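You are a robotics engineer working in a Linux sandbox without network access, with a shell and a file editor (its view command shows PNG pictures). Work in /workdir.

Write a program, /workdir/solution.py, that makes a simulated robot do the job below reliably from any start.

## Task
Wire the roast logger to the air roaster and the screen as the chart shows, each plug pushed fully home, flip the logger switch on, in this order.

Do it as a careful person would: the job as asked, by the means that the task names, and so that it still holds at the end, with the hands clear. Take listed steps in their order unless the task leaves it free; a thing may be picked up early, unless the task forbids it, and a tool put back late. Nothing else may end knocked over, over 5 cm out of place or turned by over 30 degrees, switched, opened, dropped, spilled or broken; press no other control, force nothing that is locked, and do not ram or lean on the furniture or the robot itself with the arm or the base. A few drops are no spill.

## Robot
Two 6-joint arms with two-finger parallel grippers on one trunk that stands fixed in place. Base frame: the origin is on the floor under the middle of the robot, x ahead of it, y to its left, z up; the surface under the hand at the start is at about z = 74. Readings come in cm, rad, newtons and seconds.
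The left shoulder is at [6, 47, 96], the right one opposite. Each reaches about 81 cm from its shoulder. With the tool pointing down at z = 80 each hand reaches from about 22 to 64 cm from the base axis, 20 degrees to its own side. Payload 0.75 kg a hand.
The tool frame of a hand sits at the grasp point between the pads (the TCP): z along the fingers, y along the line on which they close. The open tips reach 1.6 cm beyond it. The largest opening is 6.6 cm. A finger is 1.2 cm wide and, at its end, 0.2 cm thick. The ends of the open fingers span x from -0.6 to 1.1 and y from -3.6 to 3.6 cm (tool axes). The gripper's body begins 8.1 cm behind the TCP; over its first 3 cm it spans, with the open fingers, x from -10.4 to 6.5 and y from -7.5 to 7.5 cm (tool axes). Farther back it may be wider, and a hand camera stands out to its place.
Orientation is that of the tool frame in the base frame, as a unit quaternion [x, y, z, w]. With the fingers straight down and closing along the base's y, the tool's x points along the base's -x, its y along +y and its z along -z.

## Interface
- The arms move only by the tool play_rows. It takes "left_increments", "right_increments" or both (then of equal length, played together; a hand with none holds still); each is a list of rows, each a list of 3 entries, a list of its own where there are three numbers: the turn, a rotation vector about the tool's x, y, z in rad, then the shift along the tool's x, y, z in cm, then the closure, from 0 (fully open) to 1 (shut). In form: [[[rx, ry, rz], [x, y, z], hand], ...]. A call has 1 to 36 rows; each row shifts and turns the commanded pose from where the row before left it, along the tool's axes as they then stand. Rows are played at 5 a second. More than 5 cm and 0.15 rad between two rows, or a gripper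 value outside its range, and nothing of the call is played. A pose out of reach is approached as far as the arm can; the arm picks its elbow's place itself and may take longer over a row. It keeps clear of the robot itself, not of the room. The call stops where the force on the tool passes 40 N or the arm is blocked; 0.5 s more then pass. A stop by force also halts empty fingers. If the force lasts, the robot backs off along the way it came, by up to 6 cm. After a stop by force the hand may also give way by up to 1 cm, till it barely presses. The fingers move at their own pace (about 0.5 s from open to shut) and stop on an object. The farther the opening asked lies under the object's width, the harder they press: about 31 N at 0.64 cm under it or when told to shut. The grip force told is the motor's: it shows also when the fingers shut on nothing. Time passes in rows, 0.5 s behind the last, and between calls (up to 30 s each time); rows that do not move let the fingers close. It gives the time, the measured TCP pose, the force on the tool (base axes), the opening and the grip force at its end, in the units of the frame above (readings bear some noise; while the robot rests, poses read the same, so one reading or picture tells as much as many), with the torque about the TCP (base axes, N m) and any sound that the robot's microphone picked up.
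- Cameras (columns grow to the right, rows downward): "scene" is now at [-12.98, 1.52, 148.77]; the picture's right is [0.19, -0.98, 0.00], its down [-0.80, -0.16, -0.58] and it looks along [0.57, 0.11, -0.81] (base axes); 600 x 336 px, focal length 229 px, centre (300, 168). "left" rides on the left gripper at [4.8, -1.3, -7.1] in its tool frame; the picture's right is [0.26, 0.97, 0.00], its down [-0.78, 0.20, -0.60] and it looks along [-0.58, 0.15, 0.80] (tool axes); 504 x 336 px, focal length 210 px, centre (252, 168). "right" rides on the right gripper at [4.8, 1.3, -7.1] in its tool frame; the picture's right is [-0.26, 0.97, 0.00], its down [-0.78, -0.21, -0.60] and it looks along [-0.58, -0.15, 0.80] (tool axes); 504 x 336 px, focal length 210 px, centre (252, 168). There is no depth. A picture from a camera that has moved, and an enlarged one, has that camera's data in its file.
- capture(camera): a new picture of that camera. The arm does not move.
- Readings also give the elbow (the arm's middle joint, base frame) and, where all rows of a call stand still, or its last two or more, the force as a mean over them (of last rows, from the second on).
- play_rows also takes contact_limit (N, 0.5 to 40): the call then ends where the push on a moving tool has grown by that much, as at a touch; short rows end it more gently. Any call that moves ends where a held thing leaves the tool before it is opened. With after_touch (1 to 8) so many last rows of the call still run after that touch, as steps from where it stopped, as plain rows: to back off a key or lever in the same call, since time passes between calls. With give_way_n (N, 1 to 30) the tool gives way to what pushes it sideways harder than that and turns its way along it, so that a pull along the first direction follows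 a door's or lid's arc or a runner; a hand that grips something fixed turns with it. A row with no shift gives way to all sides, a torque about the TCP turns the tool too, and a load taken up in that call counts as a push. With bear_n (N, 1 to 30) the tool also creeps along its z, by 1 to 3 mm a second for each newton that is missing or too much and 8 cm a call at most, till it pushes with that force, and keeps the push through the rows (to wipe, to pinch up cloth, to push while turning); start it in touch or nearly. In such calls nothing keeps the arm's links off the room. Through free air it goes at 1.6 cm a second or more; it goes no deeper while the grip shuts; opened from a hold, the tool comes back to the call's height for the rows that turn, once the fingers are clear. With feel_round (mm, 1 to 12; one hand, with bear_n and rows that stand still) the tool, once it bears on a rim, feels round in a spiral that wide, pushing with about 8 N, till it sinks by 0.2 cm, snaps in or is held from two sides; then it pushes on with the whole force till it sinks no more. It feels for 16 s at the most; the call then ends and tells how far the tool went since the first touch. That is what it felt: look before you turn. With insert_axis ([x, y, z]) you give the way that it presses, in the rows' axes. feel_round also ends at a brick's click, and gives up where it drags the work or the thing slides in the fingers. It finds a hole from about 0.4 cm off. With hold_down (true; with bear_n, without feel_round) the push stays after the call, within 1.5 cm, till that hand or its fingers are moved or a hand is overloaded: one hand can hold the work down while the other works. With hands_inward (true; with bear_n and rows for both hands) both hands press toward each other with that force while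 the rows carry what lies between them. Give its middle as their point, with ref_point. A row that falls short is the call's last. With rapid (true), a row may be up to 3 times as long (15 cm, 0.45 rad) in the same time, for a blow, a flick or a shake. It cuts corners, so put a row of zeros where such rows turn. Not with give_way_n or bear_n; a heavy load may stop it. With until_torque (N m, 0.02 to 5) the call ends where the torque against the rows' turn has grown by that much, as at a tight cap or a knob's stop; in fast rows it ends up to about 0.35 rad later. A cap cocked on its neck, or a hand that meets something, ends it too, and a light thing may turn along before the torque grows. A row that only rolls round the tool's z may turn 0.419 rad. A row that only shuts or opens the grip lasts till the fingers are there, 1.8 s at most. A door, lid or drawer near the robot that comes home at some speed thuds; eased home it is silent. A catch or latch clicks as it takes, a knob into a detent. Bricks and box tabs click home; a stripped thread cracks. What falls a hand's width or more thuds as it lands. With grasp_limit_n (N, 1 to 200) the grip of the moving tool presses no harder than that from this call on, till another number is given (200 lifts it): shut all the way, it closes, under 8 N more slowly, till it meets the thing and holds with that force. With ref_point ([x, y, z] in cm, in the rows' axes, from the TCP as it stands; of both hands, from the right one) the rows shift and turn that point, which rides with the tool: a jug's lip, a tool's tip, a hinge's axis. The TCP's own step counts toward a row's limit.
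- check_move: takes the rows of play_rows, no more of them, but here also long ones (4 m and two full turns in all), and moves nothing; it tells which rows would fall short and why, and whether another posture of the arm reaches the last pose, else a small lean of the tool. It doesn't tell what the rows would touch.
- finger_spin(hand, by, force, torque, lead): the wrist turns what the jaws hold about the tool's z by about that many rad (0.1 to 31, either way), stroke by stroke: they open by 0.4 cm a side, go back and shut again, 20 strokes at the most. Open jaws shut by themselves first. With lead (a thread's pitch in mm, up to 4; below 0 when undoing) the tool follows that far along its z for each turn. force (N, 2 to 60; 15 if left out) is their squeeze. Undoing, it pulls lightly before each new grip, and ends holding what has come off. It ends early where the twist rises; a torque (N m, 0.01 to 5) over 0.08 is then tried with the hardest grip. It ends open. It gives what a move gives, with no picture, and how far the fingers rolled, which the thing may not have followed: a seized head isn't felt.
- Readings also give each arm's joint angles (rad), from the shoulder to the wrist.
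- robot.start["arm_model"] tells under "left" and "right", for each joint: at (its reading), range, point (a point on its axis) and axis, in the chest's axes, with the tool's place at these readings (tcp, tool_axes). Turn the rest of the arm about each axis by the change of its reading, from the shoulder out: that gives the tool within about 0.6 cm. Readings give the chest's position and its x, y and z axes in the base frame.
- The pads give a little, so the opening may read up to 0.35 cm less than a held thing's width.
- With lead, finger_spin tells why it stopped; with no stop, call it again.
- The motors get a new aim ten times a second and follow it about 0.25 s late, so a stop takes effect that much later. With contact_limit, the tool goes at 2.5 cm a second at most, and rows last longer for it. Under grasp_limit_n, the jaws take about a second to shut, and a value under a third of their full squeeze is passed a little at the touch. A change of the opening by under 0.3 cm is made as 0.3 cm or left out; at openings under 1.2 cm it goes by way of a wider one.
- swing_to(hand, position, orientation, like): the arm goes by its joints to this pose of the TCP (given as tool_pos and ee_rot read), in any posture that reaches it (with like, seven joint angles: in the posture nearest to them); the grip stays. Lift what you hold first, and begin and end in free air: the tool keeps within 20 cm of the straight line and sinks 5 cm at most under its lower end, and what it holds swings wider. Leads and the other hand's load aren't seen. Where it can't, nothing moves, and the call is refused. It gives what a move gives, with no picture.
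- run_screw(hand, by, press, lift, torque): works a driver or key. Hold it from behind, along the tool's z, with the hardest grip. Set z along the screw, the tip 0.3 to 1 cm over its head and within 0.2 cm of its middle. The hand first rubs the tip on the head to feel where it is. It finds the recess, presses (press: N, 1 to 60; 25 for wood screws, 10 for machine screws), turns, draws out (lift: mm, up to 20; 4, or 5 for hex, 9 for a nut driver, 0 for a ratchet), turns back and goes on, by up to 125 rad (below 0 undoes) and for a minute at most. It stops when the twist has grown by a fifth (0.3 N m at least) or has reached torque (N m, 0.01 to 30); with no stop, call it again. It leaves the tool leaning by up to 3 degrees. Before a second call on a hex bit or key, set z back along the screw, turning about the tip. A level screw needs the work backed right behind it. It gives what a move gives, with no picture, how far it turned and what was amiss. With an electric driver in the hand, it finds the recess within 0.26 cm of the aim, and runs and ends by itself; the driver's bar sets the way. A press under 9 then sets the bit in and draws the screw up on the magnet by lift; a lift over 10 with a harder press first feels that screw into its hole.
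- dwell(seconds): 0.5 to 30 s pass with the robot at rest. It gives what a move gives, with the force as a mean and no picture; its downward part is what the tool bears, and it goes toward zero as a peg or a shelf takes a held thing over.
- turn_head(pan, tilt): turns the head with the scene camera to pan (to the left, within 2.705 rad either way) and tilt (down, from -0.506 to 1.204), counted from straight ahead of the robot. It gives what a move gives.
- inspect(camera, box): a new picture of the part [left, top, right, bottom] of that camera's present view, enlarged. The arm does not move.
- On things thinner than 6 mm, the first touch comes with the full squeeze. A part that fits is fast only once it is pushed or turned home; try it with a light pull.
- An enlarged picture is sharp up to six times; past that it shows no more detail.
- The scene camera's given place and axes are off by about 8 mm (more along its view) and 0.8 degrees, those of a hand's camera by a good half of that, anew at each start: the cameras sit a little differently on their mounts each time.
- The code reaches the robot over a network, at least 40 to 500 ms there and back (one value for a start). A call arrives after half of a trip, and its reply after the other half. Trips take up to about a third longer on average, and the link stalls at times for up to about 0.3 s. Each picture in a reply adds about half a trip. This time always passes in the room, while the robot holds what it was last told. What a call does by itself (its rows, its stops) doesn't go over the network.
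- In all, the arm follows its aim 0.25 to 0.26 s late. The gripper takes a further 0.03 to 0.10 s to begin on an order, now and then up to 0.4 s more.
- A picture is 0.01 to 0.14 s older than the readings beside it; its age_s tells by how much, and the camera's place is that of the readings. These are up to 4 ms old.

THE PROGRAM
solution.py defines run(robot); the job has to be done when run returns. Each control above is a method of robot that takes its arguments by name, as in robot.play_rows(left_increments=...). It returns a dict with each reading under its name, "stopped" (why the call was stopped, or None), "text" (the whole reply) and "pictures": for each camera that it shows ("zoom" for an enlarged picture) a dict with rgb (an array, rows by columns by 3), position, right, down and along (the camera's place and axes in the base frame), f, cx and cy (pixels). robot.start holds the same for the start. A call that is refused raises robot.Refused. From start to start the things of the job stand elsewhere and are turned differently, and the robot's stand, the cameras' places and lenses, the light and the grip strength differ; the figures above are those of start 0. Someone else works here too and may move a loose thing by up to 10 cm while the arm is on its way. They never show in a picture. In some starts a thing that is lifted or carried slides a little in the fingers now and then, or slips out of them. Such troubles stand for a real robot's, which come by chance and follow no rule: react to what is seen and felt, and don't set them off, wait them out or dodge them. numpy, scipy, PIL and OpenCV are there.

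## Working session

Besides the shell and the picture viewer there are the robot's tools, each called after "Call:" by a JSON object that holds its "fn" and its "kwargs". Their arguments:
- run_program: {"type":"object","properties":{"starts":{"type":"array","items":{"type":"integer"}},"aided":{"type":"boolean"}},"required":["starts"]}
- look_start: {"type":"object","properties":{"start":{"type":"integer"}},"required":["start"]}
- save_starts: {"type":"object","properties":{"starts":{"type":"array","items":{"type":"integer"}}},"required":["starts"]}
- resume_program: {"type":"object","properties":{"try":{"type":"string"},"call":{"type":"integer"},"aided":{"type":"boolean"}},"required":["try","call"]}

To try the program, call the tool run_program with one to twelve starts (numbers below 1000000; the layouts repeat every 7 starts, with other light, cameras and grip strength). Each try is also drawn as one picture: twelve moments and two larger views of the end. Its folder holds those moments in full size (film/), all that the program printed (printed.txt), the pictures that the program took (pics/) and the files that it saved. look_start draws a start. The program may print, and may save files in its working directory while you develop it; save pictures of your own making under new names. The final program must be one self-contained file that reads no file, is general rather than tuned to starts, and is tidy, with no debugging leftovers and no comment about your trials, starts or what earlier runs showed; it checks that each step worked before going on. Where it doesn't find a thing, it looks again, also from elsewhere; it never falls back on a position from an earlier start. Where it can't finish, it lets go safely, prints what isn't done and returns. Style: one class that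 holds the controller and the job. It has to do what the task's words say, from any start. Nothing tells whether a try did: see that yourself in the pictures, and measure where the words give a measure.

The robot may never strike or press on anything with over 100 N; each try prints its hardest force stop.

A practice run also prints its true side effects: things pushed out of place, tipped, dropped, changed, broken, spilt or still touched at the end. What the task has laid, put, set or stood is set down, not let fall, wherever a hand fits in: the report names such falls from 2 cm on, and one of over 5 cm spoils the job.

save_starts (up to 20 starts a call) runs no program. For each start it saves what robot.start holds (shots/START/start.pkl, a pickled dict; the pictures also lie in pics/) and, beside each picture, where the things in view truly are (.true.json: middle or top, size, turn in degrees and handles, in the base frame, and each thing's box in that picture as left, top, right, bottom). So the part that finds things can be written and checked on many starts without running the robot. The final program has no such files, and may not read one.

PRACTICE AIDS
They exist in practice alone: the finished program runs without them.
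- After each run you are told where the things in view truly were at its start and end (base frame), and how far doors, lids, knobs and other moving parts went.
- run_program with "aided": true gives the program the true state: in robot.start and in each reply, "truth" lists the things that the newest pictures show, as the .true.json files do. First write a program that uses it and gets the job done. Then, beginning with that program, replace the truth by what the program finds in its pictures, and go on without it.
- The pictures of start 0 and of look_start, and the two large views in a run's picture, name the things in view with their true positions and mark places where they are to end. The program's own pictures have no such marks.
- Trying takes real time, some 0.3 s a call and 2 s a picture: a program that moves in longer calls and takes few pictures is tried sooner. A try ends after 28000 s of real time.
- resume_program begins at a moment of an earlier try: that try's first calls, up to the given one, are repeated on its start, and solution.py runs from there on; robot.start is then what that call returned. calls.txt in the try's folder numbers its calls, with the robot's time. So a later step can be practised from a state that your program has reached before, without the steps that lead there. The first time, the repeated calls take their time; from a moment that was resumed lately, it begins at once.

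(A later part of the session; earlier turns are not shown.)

```bash
cd /workdir; cat src/f_insert.py src/g_switch.py src/h_job.py src/y_note.py; cat build.sh lg.sh rg.sh
```

```text
    # ------------------------------------------------------------------------------ plugging in

    def sight(self, socket):
        """What takes the tool's pose as reckoned to its pose as the camera shows it against the socket."""
        view, _ = self.measure_hold()
        shape, plug = shape_of(self.held), self.tool(self.held.hand) @ self.held.seat
        for part in plug_parts(shape) + (box_corners(0, shape.nose),):
            paint_hull(view.hidden, project(view, place(plug, part)))
        reckoned = view.camera
        self.register(view, socket.front, learn=False, least=1)
        return view.camera @ inverse(reckoned)

    def held_pose(self, correction=np.eye(4)):
        return correction @ self.tool(self.held.hand) @ self.held.seat

    def carry_to(self, socket):
        """Bring the held plug in front of its socket."""
        hand, mouth = self.held.hand, self.socket_pose(socket) @ pose((-shape_of(socket).nose[0], 0, 0))
        askew = np.linalg.norm(turn_of(self.held.seat @ self.held.grip)) > 0.45
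        if askew or not self.held.sure or self.comfort(hand, self.socket_pose(socket) @ inverse(self.held.seat), -0.6) < -0.15:
            raise Trouble(f"the {socket.colour} plug sits askew in the fingers")
        self.travel(hand, *(shifted(mouth @ pose((-gap, 0, 0)), (0, 0, up)) @ inverse(self.held.seat)
                            for gap, up in ((6, 4), (4, 1), (2.7, 0))))

    def enter(self, socket, aside):
        """Steer the held plug's tip into the socket by sight, with a light push; tell if it went in."""
        hand, home, nose = self.held.hand, self.socket_pose(socket), shape_of(socket).nose[0]
        mouth = shifted(home @ pose((-nose, 0, 0)), (0, *aside))
        for gap in (1.4, 0.7, 0.35, 0.25, 0.15, -0.6):
            plug = self.held_pose(self.sight(socket))
            tip = place(inverse(mouth) @ plug, (nose, 0, 0)) - (nose, 0, 0)
            self.note("line", tip=tip, r=turn_of(inverse(home) @ plug))
            if gap < 0.3 and np.linalg.norm(tip[1:]) < 0.1:
                gap = -0.6
            self.held.lag = self.lag(hand, home[:3, 0])
            moved = self.nudge(hand, mouth @ pose((-gap, 0, 0)) @ inverse(plug), 0.4)
            self.check_hold()
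            if not moved:
                raise Trouble(f"the {hand} hand was stopped in front of the socket")
            if gap < 0:
                break
        self.note("entered", p=(inverse(home) @ self.held_pose())[:3, 3])
        self.heard = ""
        for force in (7, 13):
            self.push(socket, force, 1.5 * ROCKING)
            depth = nose if self.snapped(socket) else self.depth_by_sight(socket)
            if not 0.12 < depth < 0.4:
                break
        return depth > 0.4

    def grip_in_socket(self, socket, gap, backs):
        """Grip a plug that sits in its socket, a little deeper than the table allows."""
        way, plug = socket.way, Record(colour=socket.colour, pose=self.socket_pose(socket) @ pose((-gap, 0, 0)))
        self.held = None
        self.set_opening(way.hand, shape_of(plug).body[1] + 0.9)
        self.steer(way.hand, *(plug.pose @ pose((-0.1, 0, -0.15)) @ way.grip @ pose((0, 0, -back)) for back in backs))
        lag = self.lag(way.hand, plug.pose[:3, 0])
        self.shut_on(way.hand, plug, way.grip, shifted(plug.pose, (-9, 0, shape_of(plug).body[2] / 2 - SOCKET_HEIGHT)))
        self.held.lag = lag

    def depth_by_sight(self, socket):
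        """How deep the held plug's tip is in the socket; 0 if the plug is not in line with it."""
        offset = inverse(self.socket_pose(socket)) @ self.held_pose(self.sight(socket))
        nose = shape_of(socket).nose[0]
        tip = place(offset, (nose, 0, 0))
        self.note("gap", p=offset[:3, 3], tip=tip, r=turn_of(offset), sure=self.held.sure)
        square = np.linalg.norm(tip[1:]) < 0.3 and np.linalg.norm(turn_of(offset)[1:]) < 0.13
        return tip[0] if square and tip[0] < nose + 0.4 else 0.0

    def snapped(self, socket):
        return bool("snap" in self.heard and (inverse(self.socket_pose(socket)) @ self.held_pose())[0, 3] > -0.6)

    def push(self, socket, force, sideways):
        """Push the held plug toward its home, with one side force after another."""
        hand, home = self.held.hand, self.socket_pose(socket)
        self.press(hand, self.held_pose()[:3, 3], [home[:3, :3] @ (force, *side) for side in sideways], self.held.lag)
        self.note("pushed", force=force, heard=self.heard, p=(inverse(home) @ self.held_pose())[:3, 3], f=np.array(self.now[hand + "_force"]), why=str(self.now["stopped"])[28:70])
        self.check_hold()

    def push_home(self, socket):
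        """Push the held plug on till it snaps home, then let go; tell if it stayed in the socket.

        Side forces jam a plug, and friction hides them, so it is rocked while the push grows."""
        hand = self.held.hand
        for attempt, forces in enumerate(((11, 16, 20, 23, 26), (20, 24, 28), (20, 26, 32))):
            if attempt:
                self.grip_in_socket(socket, gap, (1.5, 0.5, 0))
            for force in forces:
                if self.snapped(socket):
                    break
                self.push(socket, force, min(4, force / 4) * ROCKING)
            self.push(socket, min(force, 16), 2.5 * ROCKING)
            self.push(socket, 0, [(0, 0)])
            if self.snapped(socket):
                break
            gap = shape_of(socket).nose[0] - self.depth_by_sight(socket)
            if gap > 0.8:
                return False
        socket.done = self.snapped(socket) or bool(gap < 0.08 and socket.tries >= 5)
        self.let_go(hand)
        if not socket.done:
            raise Trouble(f"the {socket.colour} plug does not go home")
        return True

    def plug_in(self, socket):
        """Put the held plug in its socket; where its tip keeps meeting the rim, try a little aside."""
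        asides = (0, -0.12), (0.12, 0), (-0.12, 0), (0, 0.12)
        for aside in ((0, 0), (0, 0), asides[socket.tries % len(asides)]):
            self.carry_to(socket)
            if self.enter(socket, aside) and self.push_home(socket):
                return
            self.back_off()
            self.measure_hold()
        raise Trouble(f"the {socket.colour} plug does not enter its socket")

    def back_off(self):
        """Draw the held plug back from the sockets, to where it shows against the table."""
        here = self.tool(self.held.hand)
        self.travel(self.held.hand, shifted(here, (-3, 0, 0.3)), shifted(here, (-9, 0, 3)), stride=1.5)
        self.held.seen = False

    def push_again(self, socket):
        """Push home a plug that was left part way in."""
        way = socket.way
        self.closure[way.hand] = 1 - (shape_of(socket).body[1] + 0.9) / FULL_OPENING
        tool = self.socket_pose(socket) @ pose((-socket.ajar, 0, 0)) @ way.grip
        self.travel(way.hand, *(tool @ pose((0, 0, -back)) for back in (12, 6)))
        self.heard = ""
        self.grip_in_socket(socket, socket.ajar, (3, 1, 0))
        if not self.push_home(socket):
            self.back_off()
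            self.measure_hold()
            self.plug_in(socket)
        socket.ajar = None

    def inspect_sockets(self):
        """See from the head which sockets hold a plug, and whether any has come loose."""
        for hand in HANDS:
            self.park(hand)
        for front in self.fronts:
            view = self.look("scene", place(front.pose, (0, 0, 0)), 6)
            for socket in self.sockets:
                if socket.front is not front or not socket.way:
                    continue
                upright = front.pose @ pose(turn=(0, np.pi / 2, 0))
                home = level(on_plane(front.view, socket.pixel, upright), yaw_of(front.pose))
                bare = front_picture(front.view, whiteness(front.view.rgb), home, 1.1, 0.8, (2.2, 1.6), 20)
                now = front_picture(view, whiteness(view.rgb), home, 1.3, 1.0, (2.6, 2.0), 20)
                plug = max((self.fit_plug(view, socket.colour, home @ pose((-gap, 0, 0)),
                                          (0.6, 0.1, 0.02, 0.02, 0.01, 0.05), (0.3, 0.15, 0.1))
                            for gap in (0.1, 0.6, 1.1)), key=lambda plug: plug.share)
                gap = -(inverse(home) @ plug.pose)[0, 3]
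                self.note("inspect", view=view, plugs=[plug], colour=socket.colour, like=similarity(now, bare).max(), share=plug.share, gap=gap)
                if similarity(now, bare).max() > 0.7:
                    socket.done, socket.ajar = False, None
                elif not socket.done or (plug.share > 0.6 and gap > 0.35):
                    socket.done, socket.ajar = False, float(np.clip(gap, 0.2, 1.2))

    # ------------------------------------------------------------------------------ the switch

    def find_rocker(self, logger):
        """The middle of the red rocker on the logger, and where its far edge shows, in the logger's frame."""
        front, scale, half = self.front_pose(logger), 20, logger.lefts[0] + 4
        top = front @ pose((0, 0, ROCKER_HEIGHT - SOCKET_HEIGHT))
        for zoom in (6, 4):
            view = self.look("scene", place(top, (4, 0, 0)), zoom)
            red = np.float32(view.masks["red"])
            plan = straighten(view, red, place(top, (0, -half, 0)), top[:3, 0], top[:3, 1], (10, 2 * half), scale)
            for blob in blobs(opened(plan > 0.5, scale), 4 * scale ** 2):
                far = np.median(blob.mask.shape[1] - blob.mask[blob.mask.any(axis=1), ::-1].argmax(axis=1)) / scale
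                self.note("rocker", view=view, centre=blob.centre / scale, box=blob.box / scale, far=far)
                return Record(pose=top @ pose((*(blob.centre / scale - (0, half)), 0)), far=far)
        raise Trouble("the logger's switch was not found")

    def switch_on(self):
        """Press the rocker's raised far end, which is marked ON, and see that it has gone down."""
        for hand in HANDS:
            self.park(hand)
        logger = max(self.fronts, key=lambda front: len(front.kinds))
        rocker = self.find_rocker(logger)
        heel = np.array([0.748, 0, 1.6])
        for ahead in (1.3, 1.6, 1.0):
            tool = rocker.pose @ pointing((ahead, 0, 0.3), 0, LEAN) @ pose(-heel)
            hand = max(HANDS, key=lambda hand: self.ease(hand, tool))
            self.closure[hand] = 1.0
            self.travel(hand, shifted(tool, (-8, 0, 10)), shifted(tool, (0, 0, 4)))
            for up in (2.0, 0.7, 0.0):
                self.nudge(hand, shifted(tool, (0, 0, up)) @ inverse(self.tool(hand)))
            self.heard = ""
            for force in (6, 14, 28):
                self.bear(hand, np.array([0, 0, -1.0]), force)
                self.note("press", force=force, at=(inverse(rocker.pose) @ self.tool(hand) @ pose(heel))[:3, 3], heard=self.heard)
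                if self.heard:
                    break
            self.travel(hand, shifted(self.tool(hand), (0, 0, 6)), stride=1.5)
            self.park(hand)
            if self.find_rocker(logger).far < rocker.far - 0.25:
                self.switched_on = True
                return
        raise Trouble("the switch did not move")

    # ------------------------------------------------------------------------------ the job

    def possible_moves(self, plugs, sockets):
        """Pair the loose plugs with empty sockets, the left one of a lead with its left one."""
        moves = []
        for colour in LEADS:
            empty = [socket for socket in sockets if socket.colour == colour]
            loose = [plug for plug in plugs if plug.colour == colour][:len(empty)]
            costs = [[(plug.pose[1, 3] - self.socket_pose(socket)[1, 3]) ** 2 for socket in empty] for plug in loose]
            pairs = zip(*linear_sum_assignment(np.reshape(costs, (len(loose), len(empty)))))
            moves += [Record(plug=loose[i], socket=empty[j]) for i, j in pairs]
        return moves

    def best_move(self, moves):
        """The move to begin with, so that over all of them the fewest plugs get under hanging cords,
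        are dragged along, or cross the other end of their lead, and no short lead is left half plugged."""
        def ends(colour, made):
            waiting = {id(move.socket): move.plug.pose for k, move in enumerate(moves) if k not in made}
            return [waiting.get(id(socket), self.socket_pose(socket)) for socket in self.sockets if socket.colour == colour]

        def loose(colour, made):
            return sum(move.plug.colour == colour and k not in made for k, move in enumerate(moves))

        @cache
        def cord(colour, made):
            return cord_between(*ends(colour, made), PLUGS[LEADS[colour]].cord)

        def hindrance(k, made):
            plug, total = moves[k].plug, 0.0
            for colour in {move.plug.colour for move in moves}:
                points = cord(colour, frozenset(i for i in made if moves[i].plug.colour == colour))
                if colour == plug.colour:
                    points = max(np.split(points, 2), key=lambda half: np.linalg.norm(half - plug.pose[:2, 3], axis=1).min())
                elif loose(colour, made) == 1:
                    total += 0.5 if LEADS[colour] == "jack" else 0.05
                total += np.exp(-(np.linalg.norm(points - middle_of(plug)[:2], axis=1).min() / 3.5) ** 2)
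            if loose(plug.colour, made | {k}):
                first, second = (end[:2, 3] for end in ends(plug.colour, made | {k}))
                pair = [self.socket_pose(socket)[1, 3] for socket in self.sockets if socket.colour == plug.colour]
                crossed = (first[1] - second[1]) * (pair[0] - pair[1]) < 0
                total += 2 * crossed + 0.3 * (np.linalg.norm(first - second) > 0.72 * shape_of(plug).cord)
            return total

        @cache
        def rest(made):
            return min((hindrance(k, made) + rest(made | {k}) for k in range(len(moves)) if k not in made), default=0)

        costs = [hindrance(k, frozenset()) + rest(frozenset([k])) + 0.05 * move.socket.tries ** 2 - 3 * move.socket.passed
                 for k, move in enumerate(moves)]
        return moves[int(np.argmin(costs))]

    def make_move(self, plug, socket):
        """Put a plug in its socket; if it is out of reach or hard to grip, lay it where that is easier."""
        way = self.direct_way(plug, socket)
        clearance, stubborn = (0.5, 0.3, 0.7)[socket.tries % 3], socket.fumbles % 4 >= 2
        self.note("move", colour=plug.colour, p=plug.pose[:3, 3], yaw=yaw_of(plug.pose), to=self.socket_pose(socket)[1, 3], hand=way.hand, ease=way.ease, lean=np.arcsin(way.grip[0, 2]), roll=0.0)
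        was_passed, socket.passed = socket.passed, False
        socket.fumbles += 1
        if way.ease > 0.015 and not stubborn:
            self.take(plug, way, clearance)
            socket.way, socket.fumbles = way, 0
            self.plug_in(socket)
        else:
            self.pass_on(plug, socket, clearance, stubborn and socket.tries % 2 == 1, was_passed)
            socket.passed, socket.fumbles = True, 0
            socket.tries += was_passed

    def attempt(self, step, *arguments):
        """Run a step and tell if it worked; if not, say why."""
        try:
            step(*arguments)
        except self.faults as fault:
            print(fault)
            self.note("trouble", what=repr(fault))
            return False
        return True

    def put_down(self, hand):
        if self.held and self.held.hand == hand:
            if self.tool(hand)[0, 3] > self.row_of_fronts - 7:
                self.back_off()
            self.lay_down(self.held.rest)

    def let_go_safely(self):
        """Put down what is held, and take both hands out of the way."""
        for hand, step in product(HANDS, (self.put_down, self.let_go, self.park)):
            if hand not in self.parked:
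                self.attempt(step, hand)

    def next_move(self, due):
        """Fill one of these sockets, or come nearer to that."""
        self.serving = next((socket for socket in due if socket.ajar), None)
        if self.serving:
            return self.push_again(self.serving)
        colours = {socket.colour for socket in due}
        plugs = [plug for plug in self.survey_plugs(colours) if not any(alike(plug, other) for other in self.doubted)]
        moves = (self.possible_moves(distinct(plugs + self.seen_close), due)
                 or self.possible_moves(self.search_plugs(colours), due))
        if not moves:
            raise Trouble(f"no loose {' or '.join(colours)} plug was found")
        move = self.best_move(moves)
        self.serving = move.socket
        self.make_move(move.plug, move.socket)

    def set_aside(self):
        """Lay the screen's lead beside the others if it lies on them, or they would drag it under their cords."""
        side = np.sign(np.mean([self.socket_pose(socket)[1, 3] for socket in self.sockets if socket.kind == "net"]))
        for _ in range(4):
            plugs = sorted(self.survey_plugs(LEADS), key=lambda plug: -side * plug.pose[1, 3])
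            last = [plug for plug in plugs if LEADS[plug.colour] == "net"]
            edge = max((side * middle_of(plug)[1] for plug in plugs if LEADS[plug.colour] != "net"), default=np.inf)
            if len(last) != 2 or not side * middle_of(last[1])[1] < edge + 2 < 30:
                return
            if not lies_on_top(self.look("scene", place(last[1].pose, (-11, 0, 0)), 4), last[1]):
                return
            plug, least = (last[0], edge + 13) if side * middle_of(last[0])[1] < edge + 11 else (last[1], edge + 5)
            spots = [spot for spot in self.free_spots(plug, side * least, FORWARD) if 0 <= side * spot[1, 3] - least < 4]
            if not self.attempt(self.shift, plug, spots):
                self.let_go_safely()

    def wire(self):
        """Plug in the leads to the roaster, then the one to the screen, till all are seen to be in."""
        while True:
            empty = [socket for socket in self.sockets if not socket.done]
            due = [socket for socket in empty if socket.kind != "net"] or empty
            due = [socket for socket in due if socket.tries < 10]
            if not due:
                return
            if not self.attempt(self.next_move, due):
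                for socket in [self.serving] if self.serving else due:
                    socket.tries += 1 if self.serving else 3
                self.let_go_safely()
                self.attempt(self.inspect_sockets)
            if all(socket.done for socket in due):
                plugged = [socket for socket in self.sockets if socket.done]
                self.inspect_sockets()
                for socket in plugged:
                    socket.tries += not socket.done

    def work(self):
        self.survey()
        if not self.attempt(self.set_aside):
            self.let_go_safely()
        self.wire()
        if all(socket.done for socket in self.sockets):
            self.switch_on()

    def do_job(self):
        if not self.attempt(self.work):
            self.let_go_safely()
        for colour in LEADS:
            if sum(socket.done for socket in self.sockets if socket.colour == colour) < 2:
                print(f"Not done: the {colour} lead is not plugged in at both ends.")
        print("All leads are in and the logger is on." if self.switched_on else "Not done: the logger is not on.")
    def note(self, *args, **kwargs):
        pass

#!/bin/bash
# usage: build.sh files...
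cd /workdir; cat src/[a-y]_*.py > job.py; cat job.py dev.py "$@" > solution.py; python3 -m py_compile solution.py
#!/bin/bash
# usage: lg.sh run pattern
grep -E "$2" /workdir/runs/$1/log.txt | cut -c1-${3:-230}
#!/bin/bash
# usage: rg.sh run from to colour3
awk -v a=$2 -v b=$3 '{n=substr($1,2)+0} n>=a && n<=b' /workdir/runs/$1/log.txt | grep -vE '\] (register|survey|inspect|hover)' | sed -E "s/truth (.*\| )?($4 [^|]*\| $4 [^|]*).*/truth \2/" | cut -c1-${5:-200}
```

```bash
cd /workdir; for s in 62 68 69 72 73 74 75 77; do echo == $s; grep -E 'trouble|STOP|stopped' runs/035_start$s/log.txt | cut -c1-200; done; python3 t45.py 035 | tail -30
```

```text
== 62
[249 424s] STOP stopped in row 8 (left hand): the held thing left the tool; the commanded pose is now the measured one
[249 426s] trouble what=Trouble('the red plug slipped out of the fingers')
[356 657s] STOP stopped in row 21 (right hand): the arm was blocked; the commanded pose is now the measured one
[497 962s] STOP stopped in row 14 (left hand): the arm was blocked (hand on something outside); the commanded pose is now the measured one
[498 966s] STOP stopped in row 21 (left hand): the arm was blocked (hand on something outside); the commanded pose is now the measured one
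[499 971s] STOP stopped in row 15 (left hand): the arm was blocked (hand on something outside); the commanded pose is now the measured one
[508 994s] STOP stopped in row 20 (left hand): the arm was blocked; the commanded pose is now the measured one
[632 1248s] STOP stopped in row 3 (right hand): the force on the tool changed by as much as was asked; the commanded pose now lies on the row's line, as far along as the tool got
[632 1249s] synced why=stopped in row 3 (right hand): the force on the tool changed by as much as was asked; the commanded pose now lies on the row's line, as far along as the tool got
== 68
[131 179s] STOP stopped in row 9 (right hand): the held thing left the tool; the commanded pose is now the measured one
[131 182s] trouble what=Trouble('the blue plug slipped out of the fingers')
[356 595s] STOP stopped in row 22 (right hand): the arm was blocked; the commanded pose is now the measured one
[426 732s] STOP stopped in row 13 (left hand): the arm was blocked; the commanded pose is now the measured one
[518 915s] STOP stopped in row 13 (left hand): the arm was blocked; the commanded pose is now the measured one
[519 918s] STOP stopped in row 20 (left hand): the arm was blocked; the commanded pose is now the measured one
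[520 923s] STOP stopped in row 14 (left hand): the arm was blocked; the commanded pose is now the measured one
[612 1106s] STOP stopped in row 2 (right hand): the force on the tool changed by as much as was asked; the commanded pose now lies on the row's line, as far along as the tool got
[612 1107s] synced why=stopped in row 2 (right hand): the force on the tool changed by as much as was asked; the commanded pose now lies on the row's line, as far along as the tool got
[614 1110s] STOP stopped in row 2 (right hand): the force on the tool changed by as much as was asked; the commanded pose now lies on the row's line, as far along as the tool got
[614 1111s] synced why=stopped in row 2 (right hand): the force on the tool changed by as much as was asked; the commanded pose now lies on the row's line, as far along as the tool got
== 69
[388 614s] STOP stopped in row 14 (left hand): the arm was blocked; the commanded pose is now the measured one
[389 617s] STOP stopped in row 21 (left hand): the arm was blocked (hand on something outside); the commanded pose is now the measured one
[514 836s] STOP stopped in row 21 (right hand): the arm was blocked; the commanded pose is now the measured one
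[601 988s] STOP stopped in row 2 (right hand): the force on the tool changed by as much as was asked; the commanded pose now lies on the row's line, as far along as the tool got
[601 989s] synced why=stopped in row 2 (right hand): the force on the tool changed by as much as was asked; the commanded pose now lies on the row's line, as far along as the tool got
== 72
[376 616s] STOP stopped in row 13 (left hand): the arm was blocked; the commanded pose is now the measured one
[620 1071s] STOP stopped in row 3 (right hand): the force on the tool changed by as much as was asked; the commanded pose now lies on the row's line, as far along as the tool got
[620 1072s] synced why=stopped in row 3 (right hand): the force on the tool changed by as much as was asked; the commanded pose now lies on the row's line, as far along as the tool got
== 73
[588 971s] STOP stopped in row 3 (right hand): the force on the tool changed by as much as was asked; the commanded pose now lies on the row's line, as far along as the tool got
[588 972s] synced why=stopped in row 3 (right hand): the force on the tool changed by as much as was asked; the commanded pose now lies on the row's line, as far along as the tool got
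== 74
[348 608s] trouble what=Trouble('the right hand did not get where it was sent')
[461 821s] STOP stopped in row 14 (left hand): the arm was blocked; the commanded pose is now the measured one
[544 980s] STOP stopped in row 2 (right hand): the force on the tool changed by as much as was asked; the commanded pose now lies on the row's line, as far along as the tool got
[544 981s] synced why=stopped in row 2 (right hand): the force on the tool changed by as much as was asked; the commanded pose now lies on the row's line, as far along as the tool got
== 75
[355 664s] STOP stopped in row 14 (left hand): the arm was blocked; the commanded pose is now the measured one
[445 854s] STOP stopped in row 14 (left hand): the arm was blocked; the commanded pose is now the measured one
[446 857s] STOP stopped in row 19 (left hand): the arm was blocked; the commanded pose is now the measured one
[447 862s] STOP stopped in row 14 (left hand): the arm was blocked; the commanded pose is now the measured one
[561 1097s] STOP stopped in row 3 (right hand): the force on the tool changed by as much as was asked; the commanded pose now lies on the row's line, as far along as the tool got
[561 1098s] synced why=stopped in row 3 (right hand): the force on the tool changed by as much as was asked; the commanded pose now lies on the row's line, as far along as the tool got
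== 77
[210 331s] STOP stopped in row 13 (left hand): the arm was blocked; the commanded pose is now the measured one
[514 929s] STOP stopped in row 6 (left hand): the held thing left the tool; the commanded pose is now the measured one
[514 932s] trouble what=Trouble('the blue plug slipped out of the fingers')
[564 1004s] trouble what=Trouble('the fingers did not close on the blue plug alone')
[586 1036s] STOP stopped in row 8 (left hand): the force on the tool passed its limit at 40 N (the readings are from after the stop); the commanded pose is now the measured one
[586 1039s] trouble what=Trouble('the left hand was stopped: stopped in row 8 (left hand): the force on the tool passed its limit at 40 N (the readings are from after the stop); the commanded pose is 
[603 1065s] trouble what=Trouble('the blue plug is not where it was seen')
[683 1196s] STOP stopped in row 3 (right hand): the force on the tool changed by as much as was asked; the commanded pose now lies on the row's line, as far along as the tool got
[683 1198s] synced why=stopped in row 3 (right hand): the force on the tool changed by as much as was asked; the commanded pose now lies on the row's line, as far along as the tool got
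y34.0 left lean0.29 roll0.0 n 8 ease 0.13 pushes 3.6 regrip 0 blocked 0 reenter 0 nosnap []
y29.0 left lean0.42 roll0.0 n 8 ease 0.29 pushes 4.1 regrip 0 blocked 0 reenter 1 nosnap []
y24.0 left lean0.29 roll0.0 n 2 ease 0.23 pushes 4.0 regrip 0 blocked 0 reenter 0 nosnap []
y24.0 left lean0.42 roll0.0 n 6 ease 0.34 pushes 4.5 regrip 1 blocked 0 reenter 0 nosnap []
y19.0 left lean0.29 roll0.0 n 3 ease 0.16 pushes 3.7 regrip 0 blocked 0 reenter 0 nosnap []
y19.0 left lean0.42 roll0.0 n 5 ease 0.18 pushes 4.0 regrip 0 blocked 0 reenter 0 nosnap []
y6.5 left lean0.42 roll0.0 n 3 ease 0.20 pushes 6.0 regrip 1 blocked 3 reenter 0 nosnap []
y6.5 left lean0.55 roll0.0 n 1 ease 0.15 pushes 5.0 regrip 0 blocked 0 reenter 0 nosnap []
y6.5 left lean0.66 roll0.0 n 4 ease 0.12 pushes 6.5 regrip 2 blocked 2 reenter 0 nosnap []
y1.5 left lean0.55 roll0.0 n 5 ease 0.10 pushes 3.4 regrip 0 blocked 2 reenter 0 nosnap []
y1.5 left lean0.66 roll0.0 n 3 ease 0.14 pushes 3.7 regrip 0 blocked 2 reenter 0 nosnap []
y-3.5 right lean0.42 roll0.0 n 6 ease 0.08 pushes 3.2 regrip 0 blocked 1 reenter 0 nosnap []
y-3.5 right lean0.55 roll0.0 n 2 ease 0.19 pushes 4.0 regrip 0 blocked 2 reenter 0 nosnap []
y-8.5 right lean0.42 roll0.0 n 8 ease 0.16 pushes 3.2 regrip 0 blocked 0 reenter 0 nosnap []
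y-13.5 right lean0.42 roll0.0 n 7 ease 0.20 pushes 3.1 regrip 0 blocked 0 reenter 0 nosnap []
y-13.5 right lean0.66 roll0.0 n 1 ease 0.12 pushes 6.0 regrip 0 blocked 0 reenter 1 nosnap []
y-30.5 right lean0.42 roll0.0 n 8 ease 0.25 pushes 4.0 regrip 0 blocked 0 reenter 0 nosnap []
```

```bash
cd /workdir; cat dev.py x_cls.py x_job.py x_mix.py; ls runs/035_start62 | head -20
```

```text
# ---- development harness
import pickle, time, traceback
class Recorder:
    def __init__(s, robot):
        s._r = robot; s.start = robot.start; s.Refused = robot.Refused
        s.f = open('rec.pkl', 'wb'); pickle.dump(robot.start, s.f); s.n = 0
    def __getattr__(s, name):
        def call(**kw):
            try: r = getattr(s._r, name)(**kw)
            except s._r.Refused as e:
                pickle.dump((name, kw, str(e)), s.f); s.f.flush(); raise
            s.n += 1
            q = dict(r)
            if q.get('pictures'):
                q['pictures'] = {k: dict(p, rgb=cv2.imencode('.png', np.ascontiguousarray(p['rgb']))[1]) for k, p in q['pictures'].items()}
            pickle.dump((name, kw, q), s.f); s.f.flush()
            return r
        return call
class Dev(Wiring):
    logf = None; quiet = False
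    def log(s, *a):
        if s.logf is None: s.logf = open('log.txt', 'w')
        print('[%d %.0fs]' % (s.robot.n, s.now['time_s']), *a, file=s.logf, flush=True)
    def note(s, tag, **kw):
        with np.printoptions(precision=3, suppress=True, linewidth=250):
            s.log(tag, ' '.join('%s=%s' % (k, round(v, 3) if isinstance(v, float) else v) for k, v in kw.items()
                  if isinstance(v, (int, float, str, np.integer, np.floating, bool, np.bool_)) or (isinstance(v, np.ndarray) and v.ndim == 1)))
        s.hook(tag, kw)
    def hook(s, tag, kw): pass
def resumed(cls, robot):
    import zlib, base64
    w = cls.__new__(cls); vars(w).update(pickle.loads(zlib.decompress(base64.b64decode(STATE))))
    w.robot = Recorder(robot); w.robot.n = STATE_N; w.now = robot.start; w.vf = open('views.pkl', 'wb'); return w
class Enough(BaseException): pass
class X(Dev):
    troubles = 0; limit = 14
    def hook(s, tag, kw):
        if 'view' in kw and tag != 'register':
            v = kw['view']; d = dict(vars(v), rgb=cv2.imencode('.jpg', v.rgb, [1, 92])[1], hidden=cv2.imencode('.png', v.hidden)[1]); d.pop('masks')
            pickle.dump((tag, s.robot.n, d, [vars(p) for p in kw.get('plugs', [])]), s.vf); s.vf.flush()
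        if tag in ('move', 'pushed', 'trouble') and 'truth' in s.now:
            s.log('  truth', ' | '.join('%s %.1f,%.1f,%.1f y%d t%d' % (t['name'][:3], *t['centre'], (t['yaw'] + 270) % 360 - 180, t['tilt']) for t in s.now['truth'] if 'plug' in t['name']))
        if tag == 'trouble':
            s.troubles += 1
            if s.troubles >= s.limit: raise Enough()
    def ask(s, control, **kw):
        r = Wiring.ask(s, control, **kw)
        if r.get('stopped') and 'bear_n' not in kw: s.log('STOP', r['stopped'])
        if r.get('heard'): s.log('HEARD', r['heard'])
        return r
def run(robot):
    w = X(Recorder(robot)); w.vf = open('views.pkl', 'wb')
    try: w.do_job()
    except Enough: print('enough')
    except Exception: print(traceback.format_exc()[-900:])
class M(X):
    def pair(s, colour, side):
        ps = sorted(s.survey_plugs([colour]), key=lambda p: side * p.pose[1, 3]); assert len(ps) == 2, (colour, len(ps)); return ps
    def put(s, plug, x, y, yaw):
        spots = [p for p in s.free_spots(plug, y, [yaw]) if abs(p[1, 3] - y) < 1.6 and abs(p[0, 3] - x) < 3.1]
        spots += [p for p in s.free_spots(plug, y, [yaw]) if abs(p[1, 3] - y) < 1.6]
        if not s.attempt(s.shift, plug, spots): s.let_go_safely()
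    def mix(s):
        rng = np.random.default_rng(int(s.robot.start['pictures']['scene']['rgb'].astype(int).sum()))
        for outer, inner, side in (('green', 'red', 1), ('blue', 'black', -1)):
            a = s.pair(inner, side); b = s.pair(outer, side); y = lambda p: side * middle_of(p)[1]
            if y(b[0]) < y(a[1]): continue
            top = rng.random() < 0.5; x = rng.uniform(38, 48); yaw = rng.uniform(-0.35, 0.35)
            goal = (y(a[0]) + y(a[1])) / 2 + rng.uniform(-0.5, 1.5) if top else y(a[1]) + 4
            s.log('mix', outer, 'on top' if top else 'under', round(x, 1), round(yaw, 2))
            if y(b[0]) > goal + 1.5:
                s.put(b[0], x, side * goal, yaw); s.put(s.pair(outer, side)[1], x - side * 10 * np.sin(yaw), side * (goal + 10), yaw)
            if not top:
                a = s.pair(inner, side); s.put(a[1], rng.uniform(44, 48), side * (goal + 4.5), rng.uniform(-0.2, 0.2))
                a = s.pair(inner, side); s.put(a[0], rng.uniform(44, 48), side * (goal - 5.5), rng.uniform(-0.2, 0.2))
    def survey(s):
        X.survey(s)
        try: s.mix()
        except AssertionError as e: print('mix', e)
        s.let_go_safely(); s.log('mixed'); print('mixed at', s.robot.n); s.troubles = 0; s.doubted = []; s.seen_close = []
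def run(robot):
    w = M(Recorder(robot)); w.vf = open('views.pkl', 'wb')
    try: w.do_job()
    except Enough: print('enough')
    except Exception: print(traceback.format_exc()[-900:])
calls.txt
film
film.png
log.txt
pics
printed.txt
rec.pkl
solution.py
views.pkl
```

```bash
cd /workdir; ./rg.sh 035_start62 232 256 red 220; echo; ./rg.sh 035_start68 118 135 blu 220; echo; ./rg.sh 035_start74 325 352 blu 220; echo; ./rg.sh 035_start77 495 610 blu 200 | grep -vE 'line|hold'
```

```text
[233 394s] hold share=1.0 merit=1.896 along=-0.01 across=0.004 r=[0.009 0.003 0.004] slid=False
[233 394s] line tip=[-2.972 -0.101  0.101] r=[-0.003  0.005 -0.001]
[235 397s] hold share=1.0 merit=1.897 along=-0.021 across=0.005 r=[0.01  0.006 0.004] slid=False
[235 397s] line tip=[-1.535 -0.214 -0.022] r=[-0.008  0.004  0.001]
[237 400s] hold share=1.0 merit=1.889 along=-0.03 across=0.006 r=[0.011 0.009 0.004] slid=False
[237 400s] line tip=[-0.674 -0.06  -0.041] r=[0.002 0.003 0.   ]
[239 402s] hold share=0.981 merit=1.854 along=-0.037 across=0.008 r=[0.008 0.011 0.004] slid=False
[239 402s] line tip=[-0.256 -0.078  0.1  ] r=[ 0.002 -0.005 -0.002]
[241 405s] hold share=0.981 merit=1.793 along=-0.035 across=0.009 r=[0.01  0.012 0.004] slid=False
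[241 405s] line tip=[-0.107  0.08   0.107] r=[ 0.003 -0.006  0.   ]
[243 407s] hold share=0.981 merit=1.835 along=-0.042 across=0.009 r=[0.007 0.011 0.003] slid=False
[243 407s] line tip=[-0.157  0.056  0.013] r=[-0.005  0.002  0.001]
[244 410s] entered p=[-1.317  0.083 -0.287]
[245 413s] pushed force=7 heard= p=[-0.914  0.061 -0.042] f=[-8.4  0.8 -0.1] why=
[246 413s] hold share=0.981 merit=1.833 along=-0.058 across=0.029 r=[-0.003  0.009 -0.005] slid=False
[246 413s] gap p=[-0.887  0.031  0.001] tip=[ 0.613  0.03  -0.002] r=[ 0.006  0.001 -0.001] sure=True
[247 418s] pushed force=11 heard= p=[-0.511  0.092  0.106] f=[-12.8   1.    1.4] why=
[248 424s] pushed force=16 heard= p=[-0.218  0.072  0.062] f=[-18.8   1.3  -0.8] why=
[249 424s] STOP stopped in row 8 (left hand): the held thing left the tool; the commanded pose is now the measured one
[249 426s] pushed force=20 heard= p=[1.174 0.751 0.801] f=[-0.4  1.1  1.7] why=: the held thing left the tool; the comman
[249 426s] trouble what=Trouble('the red plug slipped out of the fingers')

[121 163s] pass hand=right pinch=False span=1.6 spot=[ 42.536 -34.129  75.003] yaw=0.132 lean=0.2
[127 174s] near crossing=None back=3.5 share=0.945 p=[ 50.86  -41.253  75.068] r=[-0.048  0.03  -0.024]
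[129 178s] miss d=[-0.007  0.075 -0.081]
[130 179s] shut width=1.5
[131 179s] STOP stopped in row 9 (right hand): the held thing left the tool; the commanded pose is now the measured one
[131 182s] trouble what=Trouble('the blue plug slipped out of the fingers')

[325 558s] pushed force=11 heard= p=[-0.29   0.107 -0.047] f=[-22.1  12.8   1.9] why=
[326 558s] HEARD snap
[326 565s] pushed force=16 heard=snap p=[ 0.136  0.122 -0.041] f=[-18.    4.2   0.8] why=
[327 569s] pushed force=16 heard=snap p=[ 0.183  0.113 -0.044] f=[-20.4   3.3   5.5] why=
[328 572s] pushed force=0 heard=snap p=[0.12  0.037 0.01 ] f=[-10.5  11.    3.8] why=
[334 580s] move colour=black p=[48.713 -6.773 74.433] yaw=-0.01 to=19.423 hand=left ease=-1.0 lean=0.419 roll=0.0
[335 580s] pass hand=right pinch=False span=1.4 spot=[36.735  0.    74.475] yaw=0.0 lean=0.419
[343 598s] near crossing=0.704965562370618 back=6.5 share=0.84 p=[48.585 -6.79  74.514] r=[-0.001  0.012 -0.009]
[345 602s] miss d=[ 0.023  0.361 -0.189]
[346 604s] shut width=1.32
[347 606s] short miss=[-2.189 -2.424  2.178] r=[ 0.044 -0.011  0.042]
[348 608s] short miss=[-2.252 -2.289  1.343] r=[ 0.029 -0.007  0.041]
[348 608s] trouble what=Trouble('the right hand did not get where it was sent')
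[349 610s] short miss=[ 5.16   4.904 -4.059] r=[-0.07   0.022 -0.081]

[495 898s] pushed force=16 heard=snap p=[ 0.262 -0.024 -0.025] f=[-20.4   0.8   0.1] why=
[496 900s] pushed force=0 heard=snap p=[ 0.244 -0.008 -0.034] f=[-4.7  1.1  4.1] why=
[502 907s] move colour=blue p=[47.116 -0.166 74.815] yaw=-0.306 to=-14.379 hand=right ease=0.014 lean=0.419 roll=0.0
[503 907s] pass hand=left pinch=False span=1.6 spot=[35.953 -4.379 74.805] yaw=0.0 lean=0.419
[509 921s] near crossing=None back=3.5 share=1.0 p=[46.881 -0.252 74.839] r=[-0.266  0.229  0.013]
[511 925s] miss d=[-0.237 -0.05  -0.583]
[512 926s] shut width=1.46
[513 929s] lifted f=[ 2.2 -1.4 -5.7] width=1.46
[514 929s] STOP stopped in row 6 (left hand): the held thing left the tool; the commanded pose is now the measured one
[514 932s] trouble what=Trouble('the blue plug slipped out of the fingers')
[553 983s] move colour=blue p=[44.833  1.717 74.913] yaw=0.115 to=-14.379 hand=right ease=0.188 lean=0.419 roll=0.0
[561 998s] near crossing=0.7336270705730993 back=6.5 share=0.459 p=[45.881  1.462 75.187] r=[-0.008 -0.103 -0.041]
[563 1002s] miss d=[-0.153  0.615 -0.689]
[564 1004s] shut width=0.5
[564 1004s] trouble what=Trouble('the fingers did not close on the blue plug alone')
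[573 1012s] move colour=blue p=[46.56   1.214 74.75 ] yaw=-0.037 to=-14.379 hand=right ease=0.108 lean=0.419 roll=0.0
[574 1012s] pass hand=left pinch=False span=1.6 spot=[34.953 -2.    74.805] yaw=0.0 lean=0.419
[582 1030s] near crossing=0.8929285048860146 back=6.5 share=0.629 p=[44.682  0.939 75.846] r=[-0.034  0.411  0.008]
[584 1035s] miss d=[0.117 0.033 0.163]
[585 1036s] shut width=0.25
[586 1036s] STOP stopped in row 8 (left hand): the force on the tool passed its limit at 40 N (the readings are from after the stop); the commanded pose is now the measured one
[586 1039s] trouble what=Trouble('the left hand was stopped: stopped in row 8 (left hand): the force on the tool passed its limit at 40 N (the readings are from after the stop); the commanded pose is 
[600 1057s] move colour=blue p=[46.65   1.129 74.802] yaw=-0.048 to=-14.379 hand=right ease=0.104 lean=0.419 roll=0.0
[601 1057s] pass hand=left pinch=True span=1.6 spot=[34.953 -1.    74.805] yaw=0.0 lean=0.419
[603 1065s] trouble what=Trouble('the blue plug is not where it was seen')
```

```bash
cd /workdir; cat ed.py; cat replay.py; for f in src/[a-h]_*.py; do awk -v f=$f 'length($0)>120 && $0 !~ /self.note/ {print f":"NR": "$0}' $f; done
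```

```text
def sub(f,a,b):
    p='/workdir/src/'+f; s=open(p).read(); assert s.count(a)>=1,(f,a); open(p,'w').write(s.replace(a,b,1))
def method(f,name,new):
    import re
    p='/workdir/src/'+f; s=open(p).read()
    m=re.search(r'(    @\w+\n)?    def %s\(.*?(?=\n    def |\n    @|\n    # ---|\Z)'%name,s,re.S); assert m,(f,name)
    open(p,'w').write(s[:m.start()]+new.lstrip('\n')+s[m.end()+(0 if new else 1):])
import pickle, cv2, numpy as np, sys
sys.path.insert(0,'/workdir')
np.set_printoptions(precision=3,suppress=True,linewidth=220)
class Done(BaseException): pass
def calls(d):
    f=open(d+'/rec.pkl','rb'); start=pickle.load(f); out=[]
    while True:
        try: out.append(pickle.load(f))
        except (EOFError,pickle.UnpicklingError): return start,out
def decode(r):
    r=dict(r)
    if r.get('pictures'): r['pictures']={k:dict(p,rgb=cv2.imdecode(p['rgb'],1)) for k,p in r['pictures'].items()}
    return r
class Replay:
    class Refused(Exception): pass
    def __init__(s,d,stop=None): s.start,s.c=calls(d); s.n=0; s.i=0; s.stop=stop
    def __getattr__(s,name):
        def call(**kw):
            if s.i>=len(s.c) or s.n==s.stop or s.c[s.i][0]!=name: raise Done((s.i,name,s.c[s.i][0] if s.i<len(s.c) else None))
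            r=s.c[s.i][2]; s.i+=1
            if isinstance(r,str): raise s.Refused(r)
            s.n+=1; return decode(r)
        return call
src/a_head.py:194:     for colour, width, pale, dark in (("red", 6, 0.42, 70), ("yellow", 7, 0.28, 70), ("green", 20, 0.24, 35), ("blue", 14, 0.3, 55)):
src/a_head.py:347:         samples += [(centre + radius * normal, along, normal, (1, 1, 1)) for normal in grazing(eye, centre, along, radius, 0)]
src/a_head.py:377:         tests = (view.rgb.max(axis=2), 0.45), (tint(view.rgb, plug.colour, True), 0.4 if HUES[plug.colour] < 40 else 0.1)
src/b_arm.py:173:         turns = np.linalg.lstsq(jacobian, np.r_[place(change, tool[:3, 3]) - tool[:3, 3], turn_of(change)], rcond=None)[0]
src/c_survey.py:53:                        lefts=SOCKET_PITCH * ((len(row) - 1) / 2 - np.arange(len(row))), pose=level(points.mean(axis=0), yaw))
src/c_survey.py:289:         template = ink(front_picture(front.view, whiteness(front.view.rgb), front.pose, half, 3.1, (2 * half, 4.2), scale))
src/c_survey.py:339:         active = np.r_[12 * HANDS.index(view.name) + np.arange(12), 24, front.first + np.arange(4), known + np.arange(6)]
src/d_plugs.py:9:         pixels, ahead, outside = (project(view, place(plug, points + step)) for step in (0, 0.05 * along, 0.05 * outward))
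src/d_plugs.py:58:         guesses = [max((guess @ pose((x - 1.5, 0, z), (0, pitch, 0)) @ pose((1.5, 0, 0)) for x, z in product(shifts, shifts[1:-1])),
src/d_plugs.py:136:         shown = straighten(view, np.ones_like(view.hidden), corner, (1, 0, 0), (0, 1, 0), size, scale, cv2.BORDER_CONSTANT)
src/e_take.py:13:         if tool[2, 3] < self.table + 3.5 and any((np.abs(points - plug) < (2.4, 1.4, 0.9)).all(axis=1).any() for plug in plugged):
src/e_take.py:60:         if crossing and crossing > 0.55 and away[0] < -0.15 and not way.pinch and self.comfort(hand, stance((-4, 0, 1))) > 0:
src/e_take.py:61:             shut, wide, last, back = [(-4, 0, 4.5), (-2.2, 0, 1.35)], [(-1.6, 0, 1.0), (-0.3, 0, 0.8)], [(0, 0, 0.35)], 6.5
src/e_take.py:70:         elif moved := [other for other in self.find_plugs(view, plug.colour, middle_of(plug), (8, 8)) if alike(plug, other)]:
src/e_take.py:119:         self.held = Record(hand=hand, colour=plug.colour, grip=grip, rest=rest, least=0.8, seat=seat, seen=False, sure=False)
src/e_take.py:154:         """Lay the held plug on the table at a pose; its cord may turn it, so the fingers open wider than its diagonal."""
src/e_take.py:177:             spots.append((min(room[rows, columns].min(), 2.0) - 0.04 * abs(y) - 0.04 * abs(back - 13) - 0.3 * abs(yaw), spot))
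src/e_take.py:191:                                    cost=0.1 * abs(lean - LEAN) + 0.03 * turn + 0.25 * abs(skew) + 0.3 * (pinch != stubborn)))
src/f_insert.py:20:         if askew or not self.held.sure or self.comfort(hand, self.socket_pose(socket) @ inverse(self.held.seat), -0.6) < -0.15:
src/h_job.py:19:             return [waiting.get(id(socket), self.socket_pose(socket)) for socket in self.sockets if socket.colour == colour]
src/h_job.py:33:                     points = max(np.split(points, 2), key=lambda half: np.linalg.norm(half - plug.pose[:2, 3], axis=1).min())
src/h_job.py:48:         costs = [hindrance(k, frozenset()) + rest(frozenset([k])) + 0.05 * move.socket.tries ** 2 - 3 * move.socket.passed
src/h_job.py:117:             spots = [spot for spot in self.free_spots(plug, side * least, FORWARD) if 0 <= side * spot[1, 3] - least < 4]
```

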